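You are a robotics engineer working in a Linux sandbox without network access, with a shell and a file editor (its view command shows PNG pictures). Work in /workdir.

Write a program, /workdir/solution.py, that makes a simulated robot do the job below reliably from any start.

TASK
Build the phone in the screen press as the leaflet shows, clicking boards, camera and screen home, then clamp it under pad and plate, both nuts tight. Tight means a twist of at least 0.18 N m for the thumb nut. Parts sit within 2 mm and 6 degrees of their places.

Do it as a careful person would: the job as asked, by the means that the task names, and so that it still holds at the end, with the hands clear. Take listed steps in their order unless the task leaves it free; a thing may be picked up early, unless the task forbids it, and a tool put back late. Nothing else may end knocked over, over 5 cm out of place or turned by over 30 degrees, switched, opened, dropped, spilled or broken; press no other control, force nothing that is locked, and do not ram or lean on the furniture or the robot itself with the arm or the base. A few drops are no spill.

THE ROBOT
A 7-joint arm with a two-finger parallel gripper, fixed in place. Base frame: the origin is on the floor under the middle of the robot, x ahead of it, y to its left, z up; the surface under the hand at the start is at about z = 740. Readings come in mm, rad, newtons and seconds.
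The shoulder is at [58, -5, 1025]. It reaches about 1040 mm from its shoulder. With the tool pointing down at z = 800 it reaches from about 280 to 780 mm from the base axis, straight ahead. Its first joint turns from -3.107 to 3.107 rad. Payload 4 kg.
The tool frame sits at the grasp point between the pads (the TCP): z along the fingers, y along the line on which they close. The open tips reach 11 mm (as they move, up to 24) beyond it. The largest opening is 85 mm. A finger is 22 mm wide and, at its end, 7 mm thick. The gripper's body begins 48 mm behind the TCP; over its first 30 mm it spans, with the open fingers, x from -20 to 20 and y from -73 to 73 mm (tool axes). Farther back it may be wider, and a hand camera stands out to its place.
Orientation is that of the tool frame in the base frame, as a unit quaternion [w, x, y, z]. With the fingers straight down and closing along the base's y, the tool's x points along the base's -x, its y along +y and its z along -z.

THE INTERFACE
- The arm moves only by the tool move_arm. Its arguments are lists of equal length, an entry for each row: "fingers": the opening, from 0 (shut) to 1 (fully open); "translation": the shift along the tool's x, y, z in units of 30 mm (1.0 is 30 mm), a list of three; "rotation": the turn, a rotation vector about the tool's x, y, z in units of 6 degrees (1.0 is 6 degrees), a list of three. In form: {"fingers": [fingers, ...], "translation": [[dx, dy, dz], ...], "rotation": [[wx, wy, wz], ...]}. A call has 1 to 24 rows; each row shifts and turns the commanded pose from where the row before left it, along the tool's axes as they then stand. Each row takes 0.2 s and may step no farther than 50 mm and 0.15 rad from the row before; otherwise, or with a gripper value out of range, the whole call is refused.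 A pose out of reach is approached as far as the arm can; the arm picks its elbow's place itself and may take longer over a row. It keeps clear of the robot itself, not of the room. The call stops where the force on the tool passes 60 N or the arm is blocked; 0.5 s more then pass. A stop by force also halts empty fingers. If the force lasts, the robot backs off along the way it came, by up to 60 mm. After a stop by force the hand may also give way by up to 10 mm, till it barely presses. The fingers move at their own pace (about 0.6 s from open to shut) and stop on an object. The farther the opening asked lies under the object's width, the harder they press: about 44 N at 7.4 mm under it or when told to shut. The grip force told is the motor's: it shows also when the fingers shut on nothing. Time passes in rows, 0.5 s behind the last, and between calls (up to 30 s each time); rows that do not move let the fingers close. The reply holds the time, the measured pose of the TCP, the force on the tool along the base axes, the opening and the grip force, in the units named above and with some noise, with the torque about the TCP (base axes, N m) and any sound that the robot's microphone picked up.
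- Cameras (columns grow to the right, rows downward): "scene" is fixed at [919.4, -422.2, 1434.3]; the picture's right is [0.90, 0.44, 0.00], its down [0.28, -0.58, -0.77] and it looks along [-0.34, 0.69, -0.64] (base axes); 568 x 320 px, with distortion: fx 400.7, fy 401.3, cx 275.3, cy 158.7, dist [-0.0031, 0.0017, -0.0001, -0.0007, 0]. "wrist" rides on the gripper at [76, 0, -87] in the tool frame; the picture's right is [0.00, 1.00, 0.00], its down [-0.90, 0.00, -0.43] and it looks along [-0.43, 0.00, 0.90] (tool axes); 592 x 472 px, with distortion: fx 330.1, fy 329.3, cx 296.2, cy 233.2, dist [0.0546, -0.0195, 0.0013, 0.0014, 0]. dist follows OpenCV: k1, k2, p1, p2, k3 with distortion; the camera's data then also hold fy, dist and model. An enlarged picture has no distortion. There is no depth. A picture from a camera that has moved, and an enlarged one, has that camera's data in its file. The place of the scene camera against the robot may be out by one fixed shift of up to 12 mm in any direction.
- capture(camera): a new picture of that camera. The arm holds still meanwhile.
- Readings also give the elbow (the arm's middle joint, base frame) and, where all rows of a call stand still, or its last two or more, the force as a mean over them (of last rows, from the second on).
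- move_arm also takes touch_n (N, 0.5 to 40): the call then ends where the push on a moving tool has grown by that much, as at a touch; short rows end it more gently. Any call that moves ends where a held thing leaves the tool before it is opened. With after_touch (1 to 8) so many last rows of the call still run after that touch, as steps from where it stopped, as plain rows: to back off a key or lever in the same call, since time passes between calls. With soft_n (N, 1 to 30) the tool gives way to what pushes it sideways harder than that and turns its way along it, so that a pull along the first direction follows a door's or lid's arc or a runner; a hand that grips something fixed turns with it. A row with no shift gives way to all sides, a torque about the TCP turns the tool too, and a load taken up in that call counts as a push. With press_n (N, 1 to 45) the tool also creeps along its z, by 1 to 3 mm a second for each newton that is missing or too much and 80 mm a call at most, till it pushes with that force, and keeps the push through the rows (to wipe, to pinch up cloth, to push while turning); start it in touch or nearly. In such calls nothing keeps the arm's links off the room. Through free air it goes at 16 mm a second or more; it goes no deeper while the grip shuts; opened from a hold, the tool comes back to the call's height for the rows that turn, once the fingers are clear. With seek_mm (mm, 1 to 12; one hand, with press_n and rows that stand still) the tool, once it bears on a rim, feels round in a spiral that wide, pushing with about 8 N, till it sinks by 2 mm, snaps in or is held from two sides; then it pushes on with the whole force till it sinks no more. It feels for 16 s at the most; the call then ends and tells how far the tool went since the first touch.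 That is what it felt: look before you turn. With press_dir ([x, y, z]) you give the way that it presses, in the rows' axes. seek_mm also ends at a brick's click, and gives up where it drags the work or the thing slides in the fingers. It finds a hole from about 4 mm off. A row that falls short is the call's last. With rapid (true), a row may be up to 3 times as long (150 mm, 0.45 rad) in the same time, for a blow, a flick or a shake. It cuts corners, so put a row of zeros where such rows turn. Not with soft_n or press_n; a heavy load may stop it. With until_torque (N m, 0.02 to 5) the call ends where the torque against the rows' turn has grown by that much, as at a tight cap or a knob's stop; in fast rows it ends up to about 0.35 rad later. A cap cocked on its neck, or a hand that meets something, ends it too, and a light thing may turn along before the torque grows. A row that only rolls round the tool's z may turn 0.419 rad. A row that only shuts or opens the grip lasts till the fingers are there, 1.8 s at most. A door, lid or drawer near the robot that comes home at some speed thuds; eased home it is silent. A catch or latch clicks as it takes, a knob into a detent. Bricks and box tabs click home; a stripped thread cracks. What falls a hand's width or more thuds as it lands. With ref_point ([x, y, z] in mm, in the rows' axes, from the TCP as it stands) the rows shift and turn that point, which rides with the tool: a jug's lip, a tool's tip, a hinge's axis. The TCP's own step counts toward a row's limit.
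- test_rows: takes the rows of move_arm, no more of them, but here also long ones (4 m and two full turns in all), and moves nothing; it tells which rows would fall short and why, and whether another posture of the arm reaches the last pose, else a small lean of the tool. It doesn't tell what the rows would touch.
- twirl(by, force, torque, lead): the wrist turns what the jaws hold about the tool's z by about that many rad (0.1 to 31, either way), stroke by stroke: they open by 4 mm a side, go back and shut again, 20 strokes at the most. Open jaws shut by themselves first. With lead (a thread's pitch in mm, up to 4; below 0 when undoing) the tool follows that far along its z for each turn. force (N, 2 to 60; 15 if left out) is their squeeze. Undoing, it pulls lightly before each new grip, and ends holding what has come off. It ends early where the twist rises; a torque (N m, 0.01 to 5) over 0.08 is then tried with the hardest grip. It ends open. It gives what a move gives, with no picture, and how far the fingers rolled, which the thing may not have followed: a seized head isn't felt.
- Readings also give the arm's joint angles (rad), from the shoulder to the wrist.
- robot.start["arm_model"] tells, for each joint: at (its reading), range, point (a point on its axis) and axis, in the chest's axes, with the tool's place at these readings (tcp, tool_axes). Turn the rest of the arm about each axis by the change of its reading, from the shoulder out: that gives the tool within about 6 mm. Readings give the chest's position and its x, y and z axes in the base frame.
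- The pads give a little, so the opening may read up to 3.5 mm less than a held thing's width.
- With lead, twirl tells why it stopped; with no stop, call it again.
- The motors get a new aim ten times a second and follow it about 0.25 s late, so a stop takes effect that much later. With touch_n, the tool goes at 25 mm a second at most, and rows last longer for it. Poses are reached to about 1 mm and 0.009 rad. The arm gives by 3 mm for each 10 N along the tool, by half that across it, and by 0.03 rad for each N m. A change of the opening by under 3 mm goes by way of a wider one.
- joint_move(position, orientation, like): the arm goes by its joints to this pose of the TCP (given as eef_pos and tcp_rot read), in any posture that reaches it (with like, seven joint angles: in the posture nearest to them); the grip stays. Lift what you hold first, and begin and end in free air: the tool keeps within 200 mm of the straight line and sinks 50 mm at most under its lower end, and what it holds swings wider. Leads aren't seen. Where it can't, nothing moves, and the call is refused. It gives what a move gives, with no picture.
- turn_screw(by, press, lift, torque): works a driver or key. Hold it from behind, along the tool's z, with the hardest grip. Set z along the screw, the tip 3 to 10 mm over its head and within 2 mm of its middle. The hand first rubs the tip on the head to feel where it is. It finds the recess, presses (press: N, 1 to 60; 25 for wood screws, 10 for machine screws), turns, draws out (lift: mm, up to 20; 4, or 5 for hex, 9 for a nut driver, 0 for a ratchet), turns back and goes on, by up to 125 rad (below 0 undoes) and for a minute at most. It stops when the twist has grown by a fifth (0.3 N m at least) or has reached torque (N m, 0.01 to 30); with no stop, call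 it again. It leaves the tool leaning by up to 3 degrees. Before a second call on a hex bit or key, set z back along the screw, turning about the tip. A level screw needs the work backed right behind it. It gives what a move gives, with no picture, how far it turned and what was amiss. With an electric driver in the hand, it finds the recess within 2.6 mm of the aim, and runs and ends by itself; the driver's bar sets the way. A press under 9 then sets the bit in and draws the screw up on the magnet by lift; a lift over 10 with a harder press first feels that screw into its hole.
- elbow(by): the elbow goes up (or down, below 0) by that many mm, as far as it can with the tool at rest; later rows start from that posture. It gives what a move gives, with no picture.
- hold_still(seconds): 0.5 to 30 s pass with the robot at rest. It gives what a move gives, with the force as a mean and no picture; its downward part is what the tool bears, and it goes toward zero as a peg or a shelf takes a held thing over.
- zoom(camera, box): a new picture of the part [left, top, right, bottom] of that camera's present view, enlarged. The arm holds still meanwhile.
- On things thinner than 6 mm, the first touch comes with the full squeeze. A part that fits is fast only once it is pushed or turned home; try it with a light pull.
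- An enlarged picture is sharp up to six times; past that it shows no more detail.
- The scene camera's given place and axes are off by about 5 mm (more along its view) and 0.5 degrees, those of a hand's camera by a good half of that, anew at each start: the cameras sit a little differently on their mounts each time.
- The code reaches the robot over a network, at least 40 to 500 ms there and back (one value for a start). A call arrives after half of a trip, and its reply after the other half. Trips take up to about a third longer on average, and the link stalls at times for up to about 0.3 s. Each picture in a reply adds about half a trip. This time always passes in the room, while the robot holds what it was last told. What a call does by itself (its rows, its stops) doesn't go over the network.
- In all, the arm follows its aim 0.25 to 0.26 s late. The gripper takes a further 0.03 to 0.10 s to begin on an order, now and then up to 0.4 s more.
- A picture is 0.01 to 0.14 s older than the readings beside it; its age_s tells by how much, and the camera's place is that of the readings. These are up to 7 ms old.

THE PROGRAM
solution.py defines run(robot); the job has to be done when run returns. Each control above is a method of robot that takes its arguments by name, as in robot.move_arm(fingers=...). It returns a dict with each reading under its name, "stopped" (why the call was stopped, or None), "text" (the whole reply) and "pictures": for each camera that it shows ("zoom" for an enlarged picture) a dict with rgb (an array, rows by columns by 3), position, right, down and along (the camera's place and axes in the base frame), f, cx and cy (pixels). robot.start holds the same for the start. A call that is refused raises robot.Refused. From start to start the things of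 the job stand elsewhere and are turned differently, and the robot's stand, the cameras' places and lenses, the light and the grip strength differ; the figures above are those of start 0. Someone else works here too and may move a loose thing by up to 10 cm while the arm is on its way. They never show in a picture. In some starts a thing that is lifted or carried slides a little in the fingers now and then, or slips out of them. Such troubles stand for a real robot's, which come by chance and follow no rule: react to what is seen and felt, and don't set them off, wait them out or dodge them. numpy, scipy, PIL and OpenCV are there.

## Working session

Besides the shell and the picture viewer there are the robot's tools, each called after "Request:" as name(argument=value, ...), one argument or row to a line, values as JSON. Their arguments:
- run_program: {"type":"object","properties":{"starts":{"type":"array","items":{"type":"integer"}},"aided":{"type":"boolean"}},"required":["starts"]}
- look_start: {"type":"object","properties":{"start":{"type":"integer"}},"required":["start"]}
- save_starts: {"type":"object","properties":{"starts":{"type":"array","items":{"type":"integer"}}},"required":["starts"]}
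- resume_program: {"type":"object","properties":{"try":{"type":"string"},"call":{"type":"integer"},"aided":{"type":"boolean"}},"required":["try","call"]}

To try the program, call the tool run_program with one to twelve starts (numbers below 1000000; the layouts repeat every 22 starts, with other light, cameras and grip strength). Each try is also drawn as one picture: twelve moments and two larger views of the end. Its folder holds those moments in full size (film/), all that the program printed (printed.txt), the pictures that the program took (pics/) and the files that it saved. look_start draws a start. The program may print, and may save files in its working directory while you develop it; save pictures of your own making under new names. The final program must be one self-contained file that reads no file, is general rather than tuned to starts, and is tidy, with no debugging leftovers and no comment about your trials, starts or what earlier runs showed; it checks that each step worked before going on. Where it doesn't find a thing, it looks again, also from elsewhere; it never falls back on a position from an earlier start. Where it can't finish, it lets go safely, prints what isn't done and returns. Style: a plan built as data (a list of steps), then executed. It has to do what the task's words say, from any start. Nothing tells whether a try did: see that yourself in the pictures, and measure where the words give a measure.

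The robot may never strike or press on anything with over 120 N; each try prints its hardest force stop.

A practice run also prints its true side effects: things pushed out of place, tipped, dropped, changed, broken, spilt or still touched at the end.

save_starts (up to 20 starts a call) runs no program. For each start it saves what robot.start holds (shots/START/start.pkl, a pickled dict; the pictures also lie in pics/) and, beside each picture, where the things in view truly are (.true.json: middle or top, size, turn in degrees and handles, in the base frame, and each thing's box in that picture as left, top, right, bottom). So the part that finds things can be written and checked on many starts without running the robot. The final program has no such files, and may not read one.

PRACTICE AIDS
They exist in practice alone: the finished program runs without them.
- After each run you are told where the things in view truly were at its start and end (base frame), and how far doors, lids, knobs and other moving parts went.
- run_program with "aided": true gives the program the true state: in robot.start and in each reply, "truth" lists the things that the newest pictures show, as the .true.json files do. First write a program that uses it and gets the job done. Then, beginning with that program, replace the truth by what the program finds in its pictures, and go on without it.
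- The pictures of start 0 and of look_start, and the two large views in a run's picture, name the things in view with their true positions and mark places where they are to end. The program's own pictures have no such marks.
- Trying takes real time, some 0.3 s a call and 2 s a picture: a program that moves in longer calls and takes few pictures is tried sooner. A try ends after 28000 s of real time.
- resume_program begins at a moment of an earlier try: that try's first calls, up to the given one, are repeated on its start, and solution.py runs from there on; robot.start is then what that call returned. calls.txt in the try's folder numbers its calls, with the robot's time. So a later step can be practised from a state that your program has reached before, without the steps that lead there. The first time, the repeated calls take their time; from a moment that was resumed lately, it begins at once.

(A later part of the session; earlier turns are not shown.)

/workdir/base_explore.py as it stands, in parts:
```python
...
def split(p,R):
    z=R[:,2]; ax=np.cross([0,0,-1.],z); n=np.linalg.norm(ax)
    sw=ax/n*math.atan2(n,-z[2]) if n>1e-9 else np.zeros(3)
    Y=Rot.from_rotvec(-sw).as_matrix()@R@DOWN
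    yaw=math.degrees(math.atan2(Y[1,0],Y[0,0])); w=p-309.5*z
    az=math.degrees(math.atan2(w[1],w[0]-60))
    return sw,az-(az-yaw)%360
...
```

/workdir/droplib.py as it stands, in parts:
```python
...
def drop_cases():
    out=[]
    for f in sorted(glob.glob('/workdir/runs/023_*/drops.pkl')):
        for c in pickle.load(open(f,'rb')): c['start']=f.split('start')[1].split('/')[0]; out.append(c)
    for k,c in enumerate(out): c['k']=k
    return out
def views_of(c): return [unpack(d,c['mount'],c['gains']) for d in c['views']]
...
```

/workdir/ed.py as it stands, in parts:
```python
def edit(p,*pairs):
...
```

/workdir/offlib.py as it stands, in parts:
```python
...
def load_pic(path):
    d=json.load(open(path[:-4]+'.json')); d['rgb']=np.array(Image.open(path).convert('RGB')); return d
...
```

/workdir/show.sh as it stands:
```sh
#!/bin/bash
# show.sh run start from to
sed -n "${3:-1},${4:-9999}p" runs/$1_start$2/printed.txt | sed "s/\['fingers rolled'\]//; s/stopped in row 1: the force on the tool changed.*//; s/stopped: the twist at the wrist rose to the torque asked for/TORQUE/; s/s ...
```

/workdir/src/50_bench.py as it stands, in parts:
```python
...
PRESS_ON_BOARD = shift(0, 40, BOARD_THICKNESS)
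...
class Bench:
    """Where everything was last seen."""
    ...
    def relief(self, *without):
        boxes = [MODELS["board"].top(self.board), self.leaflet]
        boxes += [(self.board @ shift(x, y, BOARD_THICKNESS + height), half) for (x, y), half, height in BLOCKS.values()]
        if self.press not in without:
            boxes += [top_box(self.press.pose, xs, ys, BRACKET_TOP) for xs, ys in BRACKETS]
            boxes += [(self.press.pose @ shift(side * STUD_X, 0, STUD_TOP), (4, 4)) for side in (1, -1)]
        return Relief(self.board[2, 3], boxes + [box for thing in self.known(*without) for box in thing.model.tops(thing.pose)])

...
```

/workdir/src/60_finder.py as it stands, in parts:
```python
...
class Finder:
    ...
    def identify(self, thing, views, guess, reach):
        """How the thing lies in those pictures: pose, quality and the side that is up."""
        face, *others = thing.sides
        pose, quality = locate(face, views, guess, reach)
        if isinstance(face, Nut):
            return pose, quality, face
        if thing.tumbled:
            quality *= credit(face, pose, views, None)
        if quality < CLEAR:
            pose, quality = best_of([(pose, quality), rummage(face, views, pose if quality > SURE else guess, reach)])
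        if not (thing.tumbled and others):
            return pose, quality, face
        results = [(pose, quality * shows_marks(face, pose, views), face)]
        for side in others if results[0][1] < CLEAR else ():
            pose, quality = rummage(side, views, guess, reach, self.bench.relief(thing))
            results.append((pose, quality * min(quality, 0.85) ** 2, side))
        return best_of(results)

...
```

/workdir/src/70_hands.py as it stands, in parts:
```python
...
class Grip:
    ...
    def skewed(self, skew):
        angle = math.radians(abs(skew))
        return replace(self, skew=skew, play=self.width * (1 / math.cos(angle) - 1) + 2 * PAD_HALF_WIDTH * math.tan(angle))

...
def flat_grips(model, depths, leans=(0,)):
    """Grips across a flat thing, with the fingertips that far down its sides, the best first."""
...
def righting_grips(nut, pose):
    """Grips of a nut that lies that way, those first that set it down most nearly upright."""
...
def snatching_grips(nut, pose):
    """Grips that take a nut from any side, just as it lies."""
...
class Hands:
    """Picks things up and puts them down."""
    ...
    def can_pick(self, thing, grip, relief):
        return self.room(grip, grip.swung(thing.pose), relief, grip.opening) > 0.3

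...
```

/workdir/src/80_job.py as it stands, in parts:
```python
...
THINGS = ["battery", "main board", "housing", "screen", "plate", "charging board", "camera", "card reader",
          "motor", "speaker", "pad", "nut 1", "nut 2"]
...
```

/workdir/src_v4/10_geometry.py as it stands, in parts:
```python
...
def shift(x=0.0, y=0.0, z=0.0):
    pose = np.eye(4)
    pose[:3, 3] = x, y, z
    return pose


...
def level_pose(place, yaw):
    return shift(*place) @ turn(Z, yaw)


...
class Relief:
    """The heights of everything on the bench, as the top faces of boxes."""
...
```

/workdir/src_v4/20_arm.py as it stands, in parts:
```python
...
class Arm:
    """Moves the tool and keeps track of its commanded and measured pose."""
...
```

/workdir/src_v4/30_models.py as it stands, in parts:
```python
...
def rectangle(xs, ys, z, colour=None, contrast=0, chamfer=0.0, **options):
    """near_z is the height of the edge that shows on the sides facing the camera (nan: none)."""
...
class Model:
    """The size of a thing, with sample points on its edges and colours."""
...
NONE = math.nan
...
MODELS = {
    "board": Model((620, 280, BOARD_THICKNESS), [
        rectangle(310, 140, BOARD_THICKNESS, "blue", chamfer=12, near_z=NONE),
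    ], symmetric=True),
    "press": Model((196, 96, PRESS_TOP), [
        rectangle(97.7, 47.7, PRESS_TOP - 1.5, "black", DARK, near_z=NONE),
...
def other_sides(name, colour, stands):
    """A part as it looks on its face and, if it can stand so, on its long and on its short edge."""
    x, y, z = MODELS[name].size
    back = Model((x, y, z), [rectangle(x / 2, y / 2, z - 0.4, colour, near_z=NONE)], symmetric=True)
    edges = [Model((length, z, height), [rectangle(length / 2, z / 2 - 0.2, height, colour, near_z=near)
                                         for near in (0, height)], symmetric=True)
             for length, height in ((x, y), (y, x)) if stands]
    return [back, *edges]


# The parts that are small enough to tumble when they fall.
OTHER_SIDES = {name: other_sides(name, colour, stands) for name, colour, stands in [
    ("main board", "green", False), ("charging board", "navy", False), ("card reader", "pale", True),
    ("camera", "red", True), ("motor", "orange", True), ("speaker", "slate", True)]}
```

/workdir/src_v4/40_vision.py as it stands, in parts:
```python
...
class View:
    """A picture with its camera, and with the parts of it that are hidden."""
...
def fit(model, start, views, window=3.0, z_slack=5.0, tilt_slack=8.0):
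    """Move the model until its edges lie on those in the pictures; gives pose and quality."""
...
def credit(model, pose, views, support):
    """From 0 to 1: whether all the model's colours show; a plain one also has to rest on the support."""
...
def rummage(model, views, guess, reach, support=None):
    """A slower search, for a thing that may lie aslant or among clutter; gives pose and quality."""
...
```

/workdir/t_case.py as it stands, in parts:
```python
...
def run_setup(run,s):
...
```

```bash
cd /workdir && W=135; ./show.sh 024 66 62 90; echo; ./show.sh 024 67 68 104; cat t_case.py
```

```text
   closed 16.8 32.9 [-0.04  0.    0.18] [0.11 0.13 0.09]
    ! let go in row 10 of 17 z 84
seat (card reader): the arm was stopped on its way: dropped on purpose
  review press q 0.77 [-0.18 -0.17  0.   -0.   -0.    0.02]
== seat (card reader) t=288 calls=215 pics=59
  look card reader q 0.65 err [-42.6 100.1  25.4] yaw -0 tilt 0/0 side
  look card reader q 0.68 err [-43.  100.3  25. ] yaw 0 tilt 1/0 side
       level q 0.87 dz 1.52 tilt 0.61 err [-43.8 100.5  26.5] yaw 0 tilt 0/0
  aside card reader to [-143.5    84.     19.53] yaw -180.0 tilt 93.0
  pick card reader q 0.39 moved [-1.37  0.48 -0.  ] skew 0.0 slant 43.0 cost 4.88
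   closed 8.6 0.0 [-0.13 -0.    0.2 ] [ 0.19 -0.11 -0.47]
seat (card reader): the card reader is not in the fingers
  review press q 0.78 [ 0.12 -0.14  0.    0.   -0.   -0.01]
== seat (card reader) t=333 calls=235 pics=66
  look card reader q 0.67 err [-43.9 100.7  26.5] yaw 0 tilt 1/0 side
  look card reader q 0.56 err [-43.2 101.   29.5] yaw -0 tilt 2/0 side
  comb card reader [(0.79, array([702., 134., 746.])), (0.62, array([702., 134., 746.])), (0.51, array([698., 251., 772.])), (0.5, array([59
  look card reader q 0.88 err [-0.  -0.   0.2] yaw -0 tilt 3/0 
       level q 0.74 dz -0.62 tilt 3.16 err [ 0.  -0.1 -0.5] yaw 0 tilt 0/0
  pick card reader q 0.87 moved [-0.36 -0.29  0.  ] skew 0.0 slant 0.0 cost 1.87
   closed 16.9 33.0 [-0.12 -0.   -0.12] [-0.11  0.   -0.02]
   gauge q 0.85 [-0.82  0.14 -0.02 -0.04  0.14  0.06] err [-0.6 -0.3 -0.6] yaw -1 tilt 0/2
   base housing q 0.71 [-0.12  0.03  0.04] lack 1.25
   down [0.32 0.17 2.04] slack 1.85 [ 0.2  0.  -0.1]
   ring [ 0.81 -0.23  1.14] [ 1.  -0.6  1.3]
   touch [-0.04 -0.44  0.3 ] [-0.22 -0.23  4.11] 1
   push [-0.05 -0.5   0.2 ] [0.29 0.59 7.3 ] 1
  review press q 0.78 [-0.08  0.22  0.   -0.   -0.   -0.04]
   check card reader q 0.68 [0.33 0.23]

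   closed 16.8 18.9 [-0.34 -0.    0.16] [-0.2   0.1   0.21]
    ! 209 stopped in row 10: the held thing left the tool
seat (card reader): the arm was stopped on its way: stopped in row 10: the held thing left the tool
  review press q 0.8 [ 0.13 -0.24  0.   -0.   -0.    0.03]
== seat (card reader) t=280 calls=215 pics=62
  look card reader q 0.66 err [-14.4  94.    2.8] yaw -90 tilt 1/0 side
       level q 0.76 dz 1.65 tilt 1.31 err [-13.4  93.8   4.5] yaw -90 tilt 0/0
  aside card reader to [162.  16.   6.] yaw 180.0 tilt 0.0
  pick card reader q 0.61 moved [-3.09 -1.64  0.  ] skew 0.0 slant 1.31 cost 2.0
   closed 9.0 0.0 [-0.08  0.   -0.29] [ 0.01 -0.27  0.15]
seat (card reader): the card reader is not in the fingers
  review press q 0.81 [-0.06  0.07 -0.   -0.   -0.    0.01]
== seat (card reader) t=318 calls=234 pics=67
  look card reader q 0.66 err [-14.3  92.4   3.1] yaw -0 tilt 0/0 side
  look card reader q 0.01 err [-14.1  92.2   2.8] yaw 21 tilt 53/0 
  comb card reader [(0.79, array([652.,   7., 753.])), (0.69, array([652.,   7., 753.])), (0.58, array([588., 236., 775.])), (0.52, array([6
  look card reader q 0.87 err [ 0.6  0.2 -0.3] yaw -0 tilt 2/0 
       level q 0.84 dz -0.22 tilt 2.19 err [ 0.7  0.1 -0.5] yaw -0 tilt 0/0
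  pick card reader q 0.88 moved [-0.34 -0.05 -0.  ] skew 0.0 slant 0.0 cost 1.87
   closed 16.9 18.8 [-0.27  0.   -0.06] [ 0.14 -0.02  0.01]
    ! let go in row 15 of 17 z 57
seat (card reader): the arm was stopped on its way: dropped on purpose
  review press q 0.72 [ 0.18  0.04  0.    0.   -0.   -0.09]
== seat (card reader) t=381 calls=265 pics=78
  look card reader q 0.71 err [-0.1  0.1 -0.1] yaw 1 tilt 13/13 
  aside card reader to [146.  60.   6.] yaw 90.0 tilt 0.0
  pick card reader q 0.79 moved [ 0.02 -0.03  0.  ] skew 0.0 slant 15.97 cost 1.5
   closed 16.7 15.0 [ 0.38  0.   -0.44] [0.3  0.11 0.  ]
  look card reader q 0.89 err [0.7 0.5 0.2] yaw 0 tilt 2/0 
       level q 0.71 dz -0.66 tilt 2.38 err [ 0.6  0.2 -0.5] yaw 0 tilt 0/0
  pick card reader q 0.85 moved [-0.19 -0.43 -0.  ] skew 0.0 slant 0.0 cost 1.87
   closed 17.0 18.5 [-0.13  0.    0.05] [-0.05  0.03  0.16]
   gauge q 0.89 [-0.92 -0.03 -0.06 -0.26  0.41  1.28] err [-0.1  0.3 -0. ] yaw -0 tilt 0/0
   base housing q 0.8 [ 0.05 -0.1   0.02] lack 1.25
   down [-0.19  0.88  2.8 ] slack 1.85 [-0.1 -0.6  0.6]
   ring [ 0.25 -0.18  1.61] [-0.5 -1.5  1.7]
   touch [0.37 0.61 0.25] [-0.17 -0.03  3.59] 1
from offlib import *
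import sys
def run_setup(run,s):
    d=f'/workdir/runs/{run}_start{s}'
    if not os.path.exists(f'/workdir/shots/{s}/start.pkl'):
        p=load_pic(d+'/pics/000_wrist.png'); s0=pickle.load(open('/workdir/shots/0/start.pkl','rb'))
        cam=None
    else: cam=camera_offset(s)
    txt=open(d+'/printed.txt').read()
    f=lambda l:[float(x) for x in re.findall(r'-?\d+\.\d*(?:e-?\d+)?',l)]
    P=[l for l in txt.split('\n') if l.startswith('press [')]
    gains=np.array(f(P[0])[-3:]); m=f(P[1])[-6:]
    return cam if cam is not None else camera_offset(0),shift(*m[:3])@spin(np.radians(m[3:])),gains
if __name__=='__main__':
    run,s,pat=sys.argv[1:4]
    cam,mount,gains=run_setup(run,s)
    out,k,n=indexed(run,s); print(k,n)
    ims=[]
    for step,l,paths in out:
        if re.search(pat,step+'|'+l):
            print(step,l,[os.path.basename(p) for p in paths])
            ims+=[cv2.resize(load_pic(p)['rgb'],(444,354)) for p in paths]
    ims=ims[:12]
    while len(ims)%4: ims.append(ims[0]*0)
    save('v/m1.png',np.vstack([np.hstack(ims[k:k+4]) for k in range(0,len(ims),4)]))
```

```bash
cd /workdir && cat > t_pics.py <<'EOF'
import sys,glob,cv2,numpy as np,os
# t_pics.py RUN START:first:count ...  (first = the pics= counter printed before)
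run=sys.argv[1]; ims=[]
for a in sys.argv[2:]:
    s,first,count=map(int,a.split(':'))
    P=sorted(p for p in glob.glob(f'runs/{run}_start{s}/pics/*.png') if not os.path.basename(p).startswith('000_'))
    for p in P[first:first+count]:
        im=cv2.resize(cv2.imread(p),(370,295)); cv2.putText(im,f'{s} {os.path.basename(p)}',(2,14),0,0.5,(255,255,255),1,cv2.LINE_AA); ims.append(im)
while len(ims)%4: ims.append(ims[0]*0)
cv2.imwrite('v/m1.png',np.vstack([np.hstack(ims[k:k+4]) for k in range(0,len(ims),4)]))
EOF
ls runs/024_start66/pics | head -5; python t_pics.py 024 66:59:4 67:62:3 67:67:1
```

```text
000_scene.json
000_scene.png
000_wrist.json
000_wrist.png
002_scene.json
```

View /workdir/v/m1.png

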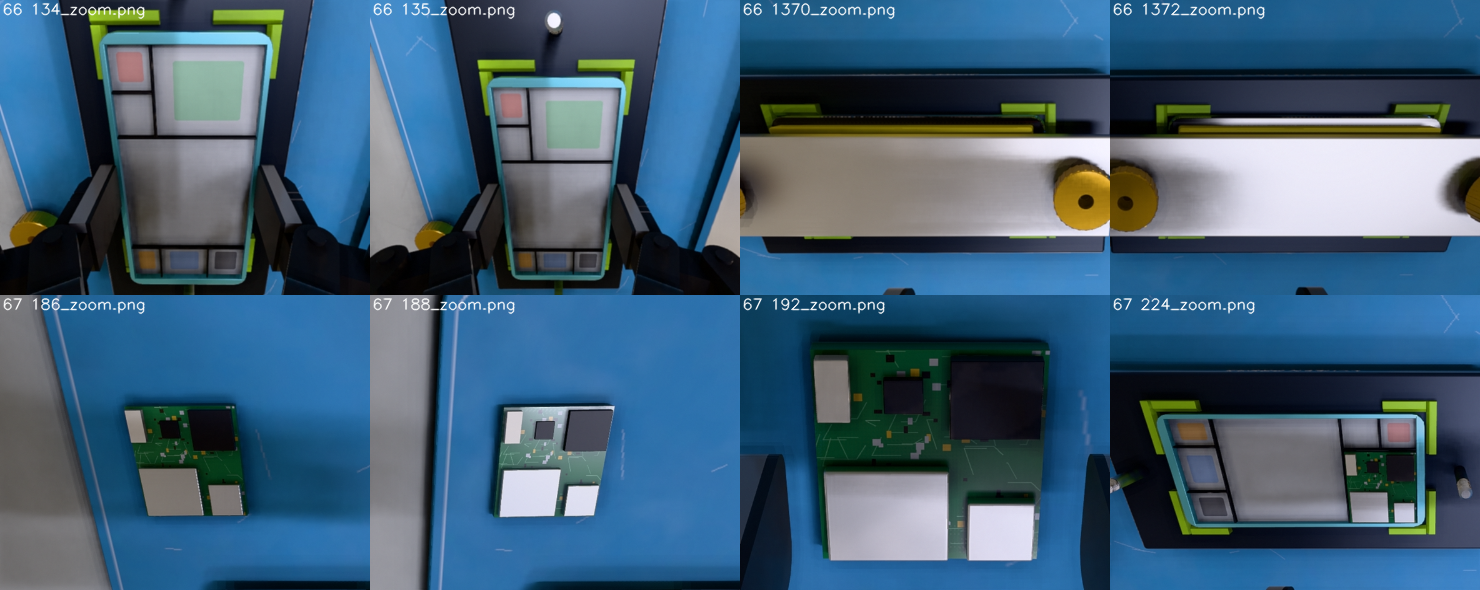

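```bash
cd /workdir && cat > t_pics.py <<'EOF'
import sys,glob,cv2,numpy as np,os
# t_pics.py RUN START:first:count ...  (first = the pics= counter printed before)
run=sys.argv[1]; ims=[]
for a in sys.argv[2:]:
    s,first,count=map(int,a.split(':'))
    P=sorted((p for p in glob.glob(f'runs/{run}_start{s}/pics/*.png') if not os.path.basename(p).startswith('000_')),key=lambda p:int(os.path.basename(p).split('_')[0]))
    for p in P[first:first+count]:
        im=cv2.resize(cv2.imread(p),(370,295)); cv2.putText(im,f'{s} {os.path.basename(p)}',(2,14),0,0.5,(255,255,255),1,cv2.LINE_AA); ims.append(im)
while len(ims)%4: ims.append(ims[0]*0)
cv2.imwrite('v/m1.png',np.vstack([np.hstack(ims[k:k+4]) for k in range(0,len(ims),4)]))
EOF
python t_pics.py 024 66:59:4 67:62:3 67:69:1
```

```text
(no output)
```

View /workdir/v/m1.png

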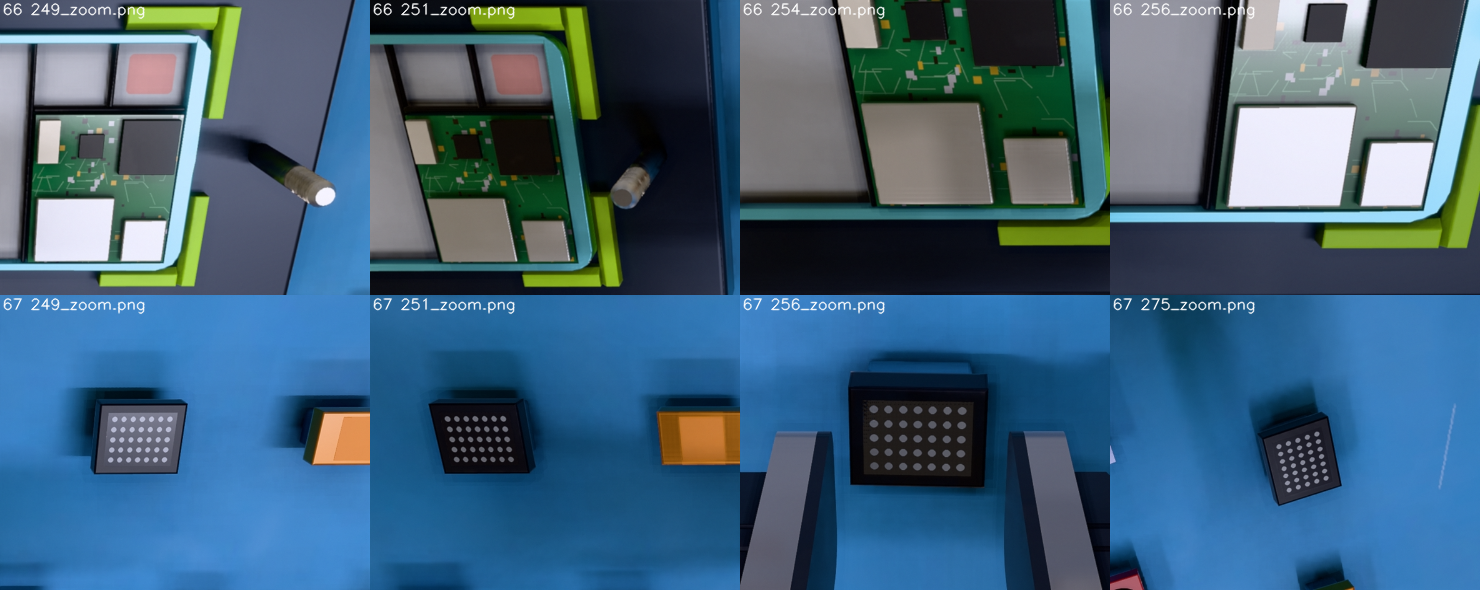

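```bash
cd /workdir && cat > t_solid.py <<'EOF'
from droplib import *
from t_case import run_setup
from multiprocessing import Pool
cv2.setNumThreads(1)
C=drop_cases(); Rt=pickle.load(open('/tmp/Rt.pkl','rb')); Ra=pickle.load(open('/tmp/Ra.pkl','rb'))
def variant(n,nears):
    x,y,z=MODELS[n].size; col=OTHER_SIDES[n][0].faces[0].colour
    return Model((x,y,z),[rectangle(x/2,y/2,z-0.4,col,near_z=near) for near in nears],symmetric=True)
V={'none':(NONE,),'top':(None,),'bot':(0,),'bot2':(2.0,),'both':(0,None)}
def test(n,vs,p):
    out=[]
    for nears in V.values():
        m=variant(n,nears); out.append(max(fit(m,shift(z=dz)@p,vs,2.0,20,20)[1] for dz in (0,-3,3)))
    return np.array(out)
def one(r):
    k,n,t,e,tt,q,dt,p,s=r
    return n,k,test(n,views_of(C[k]),p)
if __name__=='__main__':
    with Pool(2) as P:
        T=P.map(one,[r for r in Rt if r[8]==1]); A=P.map(one,[r for r in Ra if r[8]==1 and r[5]>0.25])
    print(list(V))
    for n in OTHER_SIDES:
        a=np.array([t[2] for t in T if t[0]==n]); print(n,len(a),'min',a.min(0),'10%',np.percentile(a,10,axis=0),'med',np.median(a,0))
    for a in A: print(a)
    for s,calls,mid in ((66,(249,251),(659,234,774)),(66,(254,256),(659,234,774)),(67,(249,251),(637.6,101,759))):
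        cam,mount,gains=run_setup('024',s)
        vs=[View(load_pic(f'runs/024_start{s}/pics/{c}_zoom.png'),mount,gains) for c in calls]
        p,q=rummage(OTHER_SIDES['card reader'][0],vs,level_pose(np.array(mid)-Z*2.5,-45),10,Relief(mid[2]-3,[]))
        print(s,round(q,2),test('card reader',vs,p))
EOF
export OMP_NUM_THREADS=1 OPENBLAS_NUM_THREADS=1; python t_solid.py
```

```text
['none', 'top', 'bot', 'bot2', 'both']
main board 10 min [0.79 0.5  0.54 0.5  0.49] 10% [0.84 0.64 0.66 0.75 0.64] med [0.92 0.79 0.75 0.79 0.75]
charging board 5 min [0.76 0.74 0.6  0.67 0.65] 10% [0.78 0.76 0.61 0.71 0.68] med [0.91 0.81 0.74 0.79 0.77]
card reader 24 min [0.77 0.52 0.6  0.61 0.55] 10% [0.79 0.73 0.62 0.64 0.66] med [0.89 0.81 0.72 0.7  0.76]
camera 15 min [0.87 0.75 0.67 0.7  0.71] 10% [0.89 0.76 0.73 0.71 0.74] med [0.96 0.88 0.81 0.78 0.83]
motor 22 min [0.82 0.64 0.7  0.67 0.74] 10% [0.87 0.79 0.74 0.69 0.78] med [0.95 0.86 0.85 0.78 0.85]
speaker 18 min [0.81 0.67 0.64 0.66 0.71] 10% [0.86 0.75 0.76 0.72 0.78] med [0.97 0.81 0.88 0.79 0.86]
('charging board', 99, array([0.87, 0.49, 0.5 , 0.49, 0.45]))
('charging board', 161, array([0.87, 0.36, 0.46, 0.36, 0.36]))
('card reader', 67, array([0.73, 0.57, 0.55, 0.57, 0.47]))
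('card reader', 134, array([0.64, 0.35, 0.33, 0.37, 0.33]))
('card reader', 133, array([0.68, 0.57, 0.56, 0.52, 0.51]))
('card reader', 17, array([0.78, 0.68, 0.59, 0.68, 0.62]))
('speaker', 169, array([0.75, 0.38, 0.41, 0.38, 0.41]))
('speaker', 45, array([0.73, 0.55, 0.52, 0.56, 0.52]))
66 0.89 [0.89 0.45 0.58 0.46 0.49]
66 0.94 [0.94 0.47 0.48 0.47 0.48]
67 0.97 [0.97 0.79 0.54 0.71 0.66]
```

```bash
cd /workdir && cat > /tmp/e1.py <<'EOF'
from ed import edit
edit('src/30_models.py',
(("    back = Model((x, y, z), [rectangle(x / 2","# The parts that are small"),
'''    sizes = [(x, y, z), (x, z, y), (y, z, x)] if stands else [(x, y, z)]
    return [Model((a, b, c), [rectangle(a / 2, b / 2 - 0.2 * (c > z), c - 0.4 * (c == z), colour, near_z=near)
                              for near in (0, None)], symmetric=True) for a, b, c in sizes]


'''))
edit('src/60_finder.py',
("quality * min(quality, 0.85) ** 2, side","1.1 * quality ** 2, side"),
("""        if thing.tumbled:
            quality *= credit(face, pose, views, None)
""","""        quality *= np.interp(credit(face, pose, views, None), (0, 1), (0 if thing.tumbled else 0.5, 1))
"""))
EOF
PYTHONPATH=. python /tmp/e1.py; export OMP_NUM_THREADS=1 OPENBLAS_NUM_THREADS=1; (python t_ident.py true > /tmp/true.txt; cp /tmp/R.pkl /tmp/Rt2.pkl; python t_ident.py 11 > /tmp/abs.txt; cp /tmp/R.pkl /tmp/Ra2.pkl) > /dev/null 2>&1 &
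cd /workdir; W=135; ./show.sh 024 66 214 250 | grep -v "review\|level q"
```

```text
   check screen q 0.45 [0.61 0.02]
== seat (pad) t=996 calls=700 pics=170
  look pad q 0.99 err [-0.2  0.7 -0.8] yaw 0 tilt 4/4 
  aside pad to [-186.   92.    6.] yaw -0.0 tilt 0.0
  pick pad q 0.0 moved [-0.38  0.78  0.  ] skew 0.0 slant 30.77 cost 3.5
seat (pad): the pad is no longer where it was seen
== seat (pad) t=1012 calls=713 pics=175
  look pad q 0.32 err [-53.2 -17.7  -9.2] yaw -65 tilt 39/0 
  look pad q 0.31 err [-52.9 -17.3  -8.6] yaw -71 tilt 39/0 
seat (pad): there is no way to grip the pad
== seat (pad) t=1032 calls=726 pics=181
  look pad q 0.96 err [ 0.2 -0.  -1. ] yaw -0 tilt 1/0 
  look pad q 0.38 err [-47.1 -16.2 -12.2] yaw -65 tilt 40/0 
seat (pad): there is no way to grip the pad
== seat (pad) t=1052 calls=739 pics=187
  look pad q 0.67 err [-37.1   0.4  28. ] yaw 24 tilt 37/0 
  look pad q 0.56 err [-39.9   0.8  30.3] yaw 25 tilt 40/0 
  aside pad to [-186.   92.    6.] yaw 180.0 tilt 0.0
  pick pad q 0.0 moved [ 0.03 -0.04  0.  ] skew 0.0 slant 40.11 cost 0.9
   closed 47.0 0.0 [ 0.46  0.   -0.06] [ 0.15 -0.08  0.08]
seat (pad): the pad is not in the fingers
== seat (pad) t=1094 calls=763 pics=194
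  look pad q 0.53 err [-15.9 -12.6   7.4] yaw 11 tilt 37/0 
  look pad q 0.89 err [ 0.3  0.3 -1.1] yaw -0 tilt 0/0 
  aside pad to [-186.   92.    6.] yaw -0.0 tilt 0.0
  pick pad q 0.96 moved [-0.15  0.06  0.  ] skew 0.0 slant 45.0 cost 5.5
   closed 51.9 31.9 [-0.18 -0.   -0.93] [-0.01 -0.07  0.01]
    ! let go in row 14 of 24 z 82
seat (pad): the arm was stopped on its way: dropped on purpose
```

```bash
cd /workdir && python t_pics.py 024 66:170:3 66:175:4 66:181:4 66:187:5
```

```text
(no output)
```

View /workdir/v/m1.png

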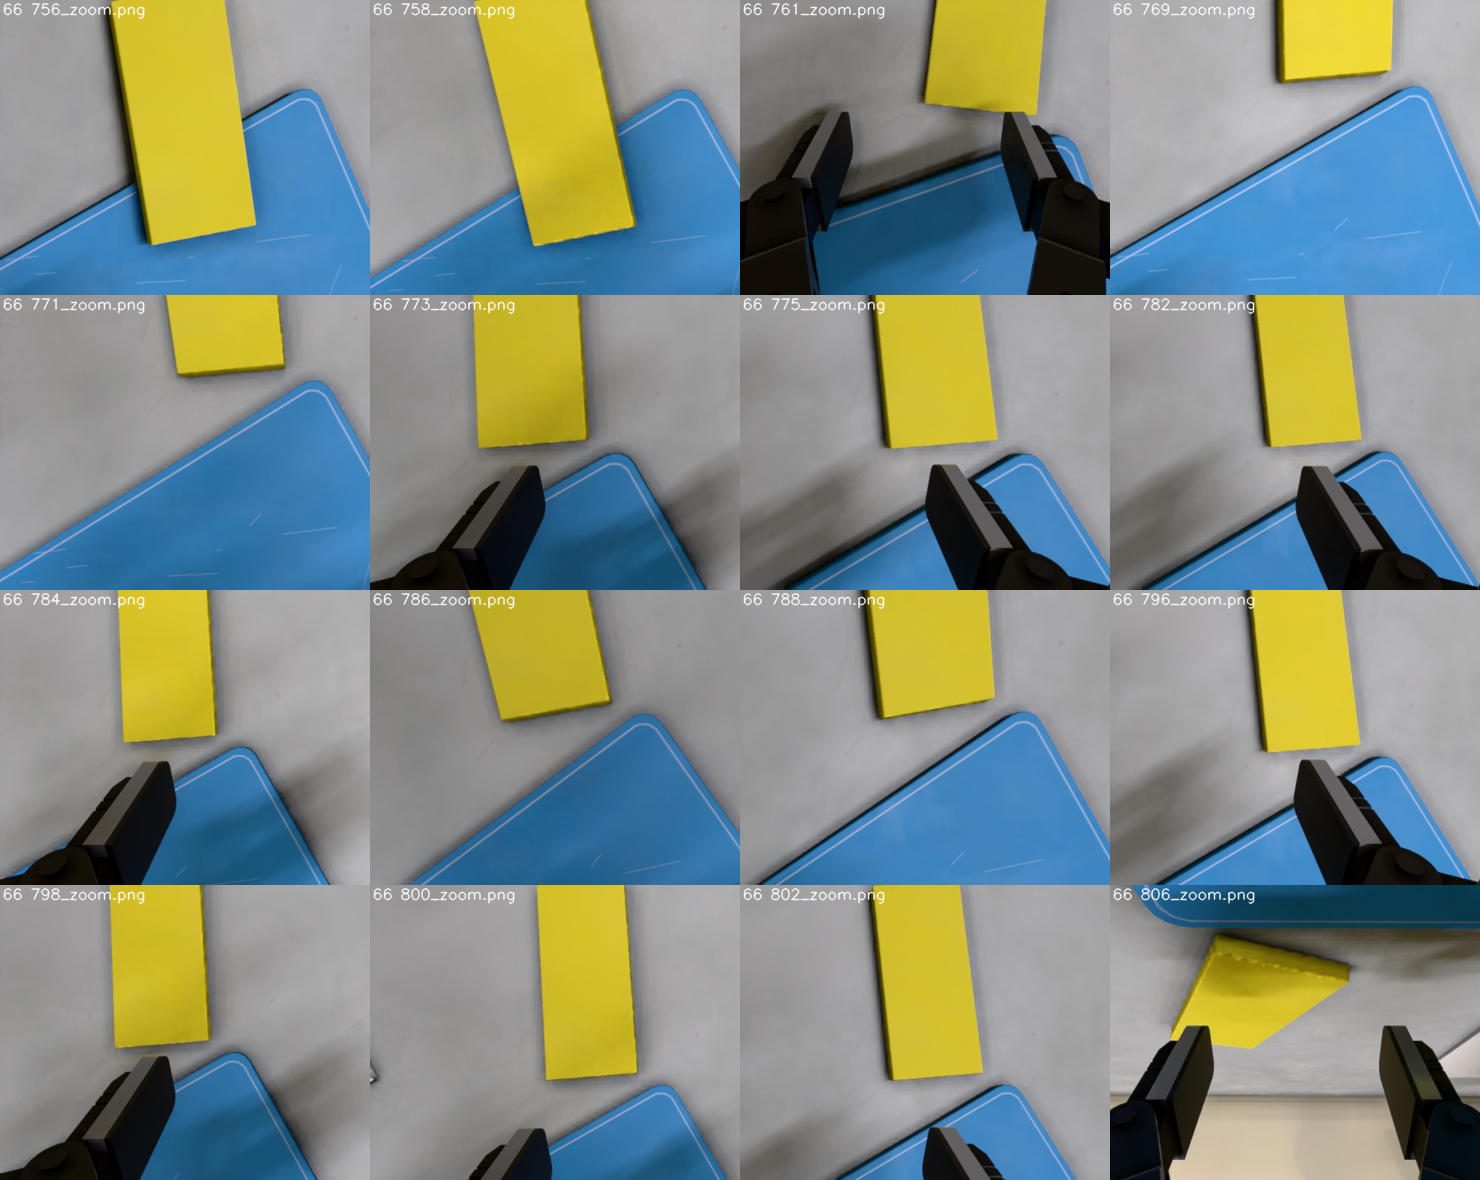

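```bash
cd /workdir && cat t_pad.py; cat /tmp/true.txt; grep -h "moved\|someone" -il runs/*/calls.txt | head -3; for d in runs/01[89]_* runs/02[234]_*; do grep -l "no longer where" $d/printed.txt; done
```

```text
from offlib import *
import sys
ims=[]
for run,s in [('018',0),('018',4),('019',6),('019',8),('019',3),('018',2)]:
    L,k,n=indexed(run,s); cam,mount,gains=mount_of(run,s)
    for step,l,ps in L:
        if step=='seat (pad)' and l.startswith('gauge') and ps:
            v=run_view(ps[0],cam,mount,gains,52.0)
            out=[]
            for nz in (None,NONE):
                m=Model((118,52,8),[rectangle(59,26,8,"yellow",near_z=nz)],symmetric=True)
                start=v.tool@shift(z=tip_depth(52)+2.5)@FLIP
                pose,q=fit(m,start,[v],2.0,0.2,2.0)
                out+=[difference(inverse(v.tool)@start,inverse(v.tool)@pose)*(1,1,1,57,57,57),round(q,2)]
            t=trace_edges(m,pose,v,2); loc=carry(inverse(v.tool),t['point'])
            print(run,s,k,n,*out)
            ims.append(cv2.resize(draw(m,pose,v),(592,472))); break
save('v/m1.png',np.vstack([np.hstack(ims[k:k+3]) for k in (0,3)]))
runs/019_start2/printed.txt
runs/019_start7/printed.txt
runs/019_start8/printed.txt
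runs/022_start27/printed.txt
runs/022_start9/printed.txt
runs/023_start47/printed.txt
runs/024_start66/printed.txt
runs/024_start69/printed.txt
```

```bash
cd /workdir && cat > t_far.py <<'EOF'
from offlib import *
class R: start=pickle.load(open('shots/0/start.pkl','rb'))
arm=Arm(R); b=Bench(THINGS); b.board=level_pose((619,244,740),-45); b.press.pose=b.board@PRESS_ON_BOARD; b.leaflet=(shift(9e3),(1,1))
h=Hands(arm,b,None)
import sys
for name in sys.argv[1:]:
    th=b.things[name]; m=th.model
    print(name,'rel yaw 0..90 step 15')
    for r in (800,840,880,920,960,1000,1040):
        row=[]
        for rel in range(0,91,15):
            th.pose=level_pose((r*math.cos(-0.2),r*math.sin(-0.2),740),rel-11.5); relief=b.relief(th)
            if isinstance(m,Nut): row.append('n' if any(h.can_pick(th,g,relief) for g in righting_grips(m,th.pose)+snatching_grips(m,th.pose)) else '-'); continue
            grips=flat_grips(m,(m.size[2]-1.3,3.0,2.5),(0,15,-15,25,-25,35,45))
            if any(h.can_pick(th,g,relief) for g in grips): row.append('g')
            elif any(h.can_pick(th,g.skewed(s),relief) for s in (12,-12,22,-22,32,-32) for g in grips): row.append('s')
            else: row.append('-')
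        print(r,' '.join(row))
    th.pose=None
EOF
export OMP_NUM_THREADS=1 OPENBLAS_NUM_THREADS=1; timeout 550 python t_far.py pad "nut 1"; cat /tmp/true.txt
```

```text
pad rel yaw 0..90 step 15
800 g g g g g g s
840 g g g g g s s
880 g g g g g s s
920 g g g g s s -
960 g g g s s - -
1000 g g g s - - -
1040 g s s - - - -
nut 1 rel yaw 0..90 step 15
800 n n n n n n n
840 n n n n n n n
880 n n n n n n n
920 n n n n n n n
960 n n n n n n n
1000 n n n n n n n
1040 - - - - - - -
```

```bash
cd /workdir && export W=128; f(){ grep -n -B$3 -A$4 "$2" runs/024_start$1/printed.txt | grep -v "review\|level q" | cut -c1-128; echo; }; f 74 "no way to grip" 17 6; f 74 "does not settle" 9 8; f 70 "not in its place" 9 12; f 72 "not in its place" 9 5
```

```text
105-  look card reader q 0.83 err [ 0.7  0.2 -0.6] yaw -0 tilt 2/0 
107-  pick card reader q 0.85 moved [ 0.1   0.14 -0.  ] skew 0.0 slant 0.0 cost 1.87
108-   closed 16.7 23.3 [-0.23 -0.   -0.28] [ 0.03 -0.15 -0.14]
109-    ! let go in row 11 of 17 z 84
110-seat (card reader): the arm was stopped on its way: dropped on purpose
112-== seat (card reader) t=588 calls=345 pics=96
113-  look card reader q 0.63 err [-29.8 106.3  22.6] yaw 1 tilt 0/0 side
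115-  drag card reader 11 90
116-  look card reader q 0.63 err [-29.6 105.4  20.2] yaw 1 tilt 1/0 side
118-  drag card reader 11 90
119-  look card reader q 0.59 err [-30.8 106.8  20.4] yaw 1 tilt 0/0 side
120-  look card reader q 0.56 err [-29.2 105.1  19.4] yaw 1 tilt 1/0 side
122:seat (card reader): there is no way to grip the card reader
124-== seat (card reader) t=699 calls=387 pics=106
125-  look card reader q 0.42 err [-29.5 105.5  21. ] yaw 1 tilt 11/0 side
126-  look card reader q 0.63 err [-29.5 107.4  22.5] yaw 1 tilt 1/0 side
127-  comb card reader [(0.8, array([611., 266., 746.])), (0.59, array([611., 266., 746.])), (0.52, array([556., 343., 776.])), 
128-  look card reader q 0.78 err [ 0.9  0.6 -0. ] yaw -1 tilt 2/0 

263-  look nut 1 q 0.65 err [ 0.7 -0.1  0.2] yaw 0 tilt 2/0 
265-  pick nut 1 q 0.8 moved [0.   0.02 0.  ] skew 0.0 slant 0.0 cost 0.0
266-   closed 25.3 15.5 [-0.28  0.    0.38] [-0.11  0.43  1.64]
267-   gauge q 0.78 [ 0.94  0.46 -0.41  0.09 -1.09  0.11] err [1.9 1.5 3. ] yaw 0 tilt 1/3
268-   base press q 0.54 [ 0.15 -0.39  0.14] lack 0
269-   down [-0.48 -0.03  3.74] slack 0.8 [-2.9 -0.3 -0.5]
270-   ring [-0.27  0.02  3.74] [-3.2 -2.1  3. ]
271-   ring [-0.27  0.02  3.74] [-3.8 -1.7  3.4]
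272:run down (nut 1): the nut 1 does not settle on its stud
274-== run down (nut 1) t=1481 calls=936 pics=197
275-  look nut 1 q 0.63 err [ 0.2 -0.6 -0.2] yaw 0 tilt 2/0 
277-  pick nut 1 q 0.73 moved [ 0.19 -0.39  0.  ] skew 0.0 slant 0.0 cost 0.0
278-   closed 25.3 15.6 [-0.24  0.    0.38] [-0.2   0.09  0.02]
279-   gauge q 0.75 [-0.37  0.45 -0.39  0.25 -0.36  0.1 ] err [ 1.1 -0.3  0.7] yaw 0 tilt 0/0
280-   base press q 0.53 [-0.07 -0.41  0.11] lack 0

208-   base press q 0.83 [0.12 0.2  0.04] lack 0
209-   down [ 0.06 -0.64 -0.61] slack 1.5 [ 0.2 -0.9 -0.1]
210-   align [ 0.06  0.32 -0.01] [ 0.5  0.  -0.4]
212-   check pad q 0.85 [ 1.72 -1.  ]
213-  look pad q 0.79 err [0.2 0.3 1.1] yaw -0 tilt 1/0 
215-  look pad q 0.95 err [-0.1 -0.4 -0.1] yaw 0 tilt 0/0 
217:seat (pad): the pad is not in its place
219-== seat (pad) t=1174 calls=761 pics=170
220-  look pad q 0.9 err [-0.3 -0.2 -0.1] yaw 0 tilt 0/0 
222-  pick pad q 0.96 moved [ 0.72 -0.37 -0.  ] skew 0.0 slant 0.0 cost 0.0
223-   closed 52.2 13.5 [ 0.64 -0.   -0.47] [0.01 0.03 0.05]
224-   gauge q 0.85 [-0.82 -0.83 -0.29 -0.   -0.05  0.06] err [ 0.8 -0.3 -0.5] yaw -0 tilt 0/0
225-   base press q 0.84 [ 0.28  0.3  -0.  ] lack 0
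226-   down [ 0.32 -0.05 -0.01] slack 1.5 [0.3 0.6 0.1]
227-   align [0.32 0.23 1.09] [0.  0.3 1. ]
229-   check pad q 0.72 [ 1.13 -0.82]
230-  look pad q 0.74 err [-0.1  0.5  0.9] yaw -0 tilt 1/0 
232-  look pad q 0.95 err [-0.3  0.  -0.2] yaw 0 tilt 0/0 
234:seat (pad): the pad is not in its place
236-== seat (pad) t=1231 calls=806 pics=183
237-  look pad q 0.79 err [-0.1  0.6  1. ] yaw -0 tilt 1/0 
240-   check pad q 0.91 [ 1.46 -0.78]
241-  look pad q 0.79 err [-0.1  0.7  0.8] yaw -0 tilt 1/0 
243-== seat (plate) t=1244 calls=818 pics=189
244-  look plate q 0.91 err [ 0.7 -0.4 -0. ] yaw 0 tilt 1/0 
246-  pick plate q 0.83 moved [ 0.48  0.1  -0.  ] skew 0.0 slant 0.0 cost 0.0

214-== seat (pad) t=1010 calls=737 pics=165
215-  look pad q 0.73 err [0.2 0.2 0.8] yaw 0 tilt 4/0 
218-   check pad q 0.77 [-0.11  1.57]
219-  look pad q 0.75 err [-0.3 -0.1  0.6] yaw 0 tilt 0/0 
221-  look pad q 0.88 err [-0.1 -0.6 -0.2] yaw 0 tilt 1/0 
223:seat (pad): the pad is not in its place
225-== seat (pad) t=1031 calls=758 pics=175
226-  look pad q 0.85 err [-0.1 -0.1  1. ] yaw 0 tilt 0/0 
228-  pick pad q 0.96 moved [-0.34  0.48  0.  ] skew 0.0 slant 0.0 cost 0.0
```

```bash
cd /workdir && for n in pad plate screen housing battery; do echo "$n: $(grep -h "check $n" runs/02[24]_start*/printed.txt runs/019_start*/printed.txt | sed 's/.*\[//; s/\]//' | awk '{printf "(%.1f %.1f) ", $1, $2}' | cut -c1-520)"; done; grep -h -A3 "pick pad" runs/024_start*/printed.txt | grep gauge | cut -c1-110; cat /tmp/true.txt
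```

```text
pad: (-0.2 -0.4) (-0.6 0.2) (-0.1 1.1) (0.1 0.9) (-0.1 0.1) (-0.4 -0.0) (1.7 -1.0) (1.1 -0.8) (1.5 -0.8) (-0.5 -0.1) (-0.1 1.6) (-0.4 0.4) (1.2 0.3) (0.2 1.0) (-0.4 -0.5) (-0.3 0.7) (-0.2 1.7) (-0.6 1.4) (0.7 0.6) (-0.7 1.3) (0.9 0.8) 
plate: (-0.4 -0.7) (-0.1 0.2) (0.6 0.1) (0.1 0.8) (-0.7 -0.3) (-0.8 0.7) (0.5 -0.8) (-0.8 0.7) (0.1 -0.6) (-0.3 -0.2) (0.9 0.6) (-0.7 -0.4) (0.2 0.3) (0.7 0.5) (1.0 0.2) (0.1 -0.3) (0.5 -0.7) 
screen: (-0.0 0.1) (-0.1 0.6) (0.6 0.0) (0.5 0.2) (0.1 0.4) (0.1 0.2) (0.0 0.1) (-0.4 0.9) (0.1 -0.0) (0.3 -1.0) (-0.2 -0.1) (-0.2 0.0) (-0.3 0.9) (-0.5 0.4) (-0.3 -0.5) (0.1 0.2) (-0.0 0.4) 
housing: (-0.2 0.2) (0.5 -0.4) (-0.2 0.1) (-0.2 -0.4) (-0.3 -0.1) (-0.2 -0.1) (0.4 0.6) (-0.3 0.6) (0.5 0.7) (-0.5 0.3) (-0.1 0.1) (-0.4 -0.1) (-0.2 0.3) (0.3 0.2) (0.5 0.3) (0.1 -0.0) (-0.3 1.5) (-0.1 -0.3) (-0.4 0.4) (-0.6 0.2) (0.1 0.2) (-0.3 0.7) (-0.0 0.1) (-0.3 0.2) (0.9 0.1) (0.4 -0.2) (0.6 0.5) (0.0 -0.4) (-0.3 -0.1) (0.4 0.5) (0.1 -0.3) (-0.1 -0.4) (-0.1 0.3) (0.5 0.3) (0.6 0.2) (-0.5 0.2) (-0.7 0.1) (-0.5 -0.2) (0.5 -0.2) (0.6 -0.1) (-0.3 -0.3) (0.6 -0.1) (-0.1 -0.6) (0.0 0.5) (-0.0 0.5) (0.1 -0.1) (0.7 0.1) (-0.2
battery: (-0.2 0.3) (-0.5 0.0) (0.7 0.3) (0.7 0.3) (-0.3 -0.3) (-0.4 -0.2) (0.6 0.3) (-0.2 -0.1) (0.5 0.2) (0.1 -0.4) (0.5 -0.1) (-0.0 -0.2) (-0.0 -0.8) (-0.3 -0.4) (-0.3 -0.4) (-0.7 -0.1) (-0.2 -0.1) 
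   gauge q 0.89 [-0.83  0.08 -0.01  0.23 -0.   -0.13] err [ 0.2  0.4 -0.2] yaw -0 tilt 0/0
   gauge q 0.94 [-1.32 -0.04 -0.06 -0.31 -0.05  0.03] err [ 0.6  1.3 -0.2] yaw 0 tilt 0/0
   gauge q 0.92 [ 1.2   0.27  0.41  0.13 -1.13  0.34] err [-0.5 -0.6 -0.6] yaw -0 tilt 1/2
   gauge q 0.88 [ 0.67  0.29  0.45  0.17 -0.24  0.07] err [-0.5 -0.4 -0.8] yaw 0 tilt 0/0
   gauge q 0.96 [-1.29 -0.86 -0.08  0.12 -0.14  0.13] err [ 0.  -0.4 -0.7] yaw 0 tilt 0/0
   gauge q 0.85 [-0.82 -0.83 -0.29 -0.   -0.05  0.06] err [ 0.8 -0.3 -0.5] yaw -0 tilt 0/0
   gauge q 0.9 [ 0.47  0.34  0.14  0.61 -0.55 -0.3 ] err [-0.  -0.1  0.3] yaw 0 tilt 1/1
   gauge q 0.9 [-0.17 -0.08  0.16 -0.16 -0.12  0.12] err [-0.5  0.2 -0.4] yaw -0 tilt 0/0
   gauge q 0.81 [-1.63 -0.14  0.98 -0.37  0.8   0.04] err [-1.6  1.3 -0.4] yaw 0 tilt 1/0
   gauge q 0.93 [-1.33  0.43  0.04  0.2  -0.18 -0.09] err [ 0.   0.1 -0.5] yaw -0 tilt 0/0
   gauge q 0.97 [ 0.93 -0.05  0.04 -0.26 -0.12  0.16] err [-0.9 -0.5  0.2] yaw -0 tilt 0/1
```

```bash
cd /workdir; ls; cat /tmp/true.txt | tail -30; echo ------; cat /tmp/abs.txt | tail -30; ps aux | grep python | head
```

```text
base_explore.py
build.sh
cal0.py
cases.pkl
corr0.npy
dev_base.py
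dev_collect.py
dev_exp.py
dev_survey.py
dev_tail.py
droplib.py
ed.py
fits.pkl
lay.py
montage.py
o1.py
o2.py
o3.py
o4.py
offl.py
offlib.py
pics
runs
shots
show.sh
solution.py
src
src_v1
src_v2
src_v3
src_v4
start0
sum.sh
t1.py
t10.py
t11.py
t12.py
t13.py
t14.py
t15.py
t2.py
t3.py
t4.py
t5.py
t6.py
t7.py
t8.py
t9.py
t_abs.py
t_abs2.py
t_back.py
t_bad.py
t_cal.py
t_case.py
t_dbg.py
t_drop.py
t_fake.py
t_far.py
t_fp.py
t_ident.py
t_loc.py
t_look.py
t_mv.py
t_pad.py
t_pics.py
t_show.py
t_side.py
t_solid.py
t_true.py
v
x_drop.py
x_pop.py
x_stress.py
x_tight.py
------
agent     7982  0.0  0.0   4320  2644 ?        S    05:04   0:00 grep pythoncat: /tmp/abs.txt: No such file or directory
```

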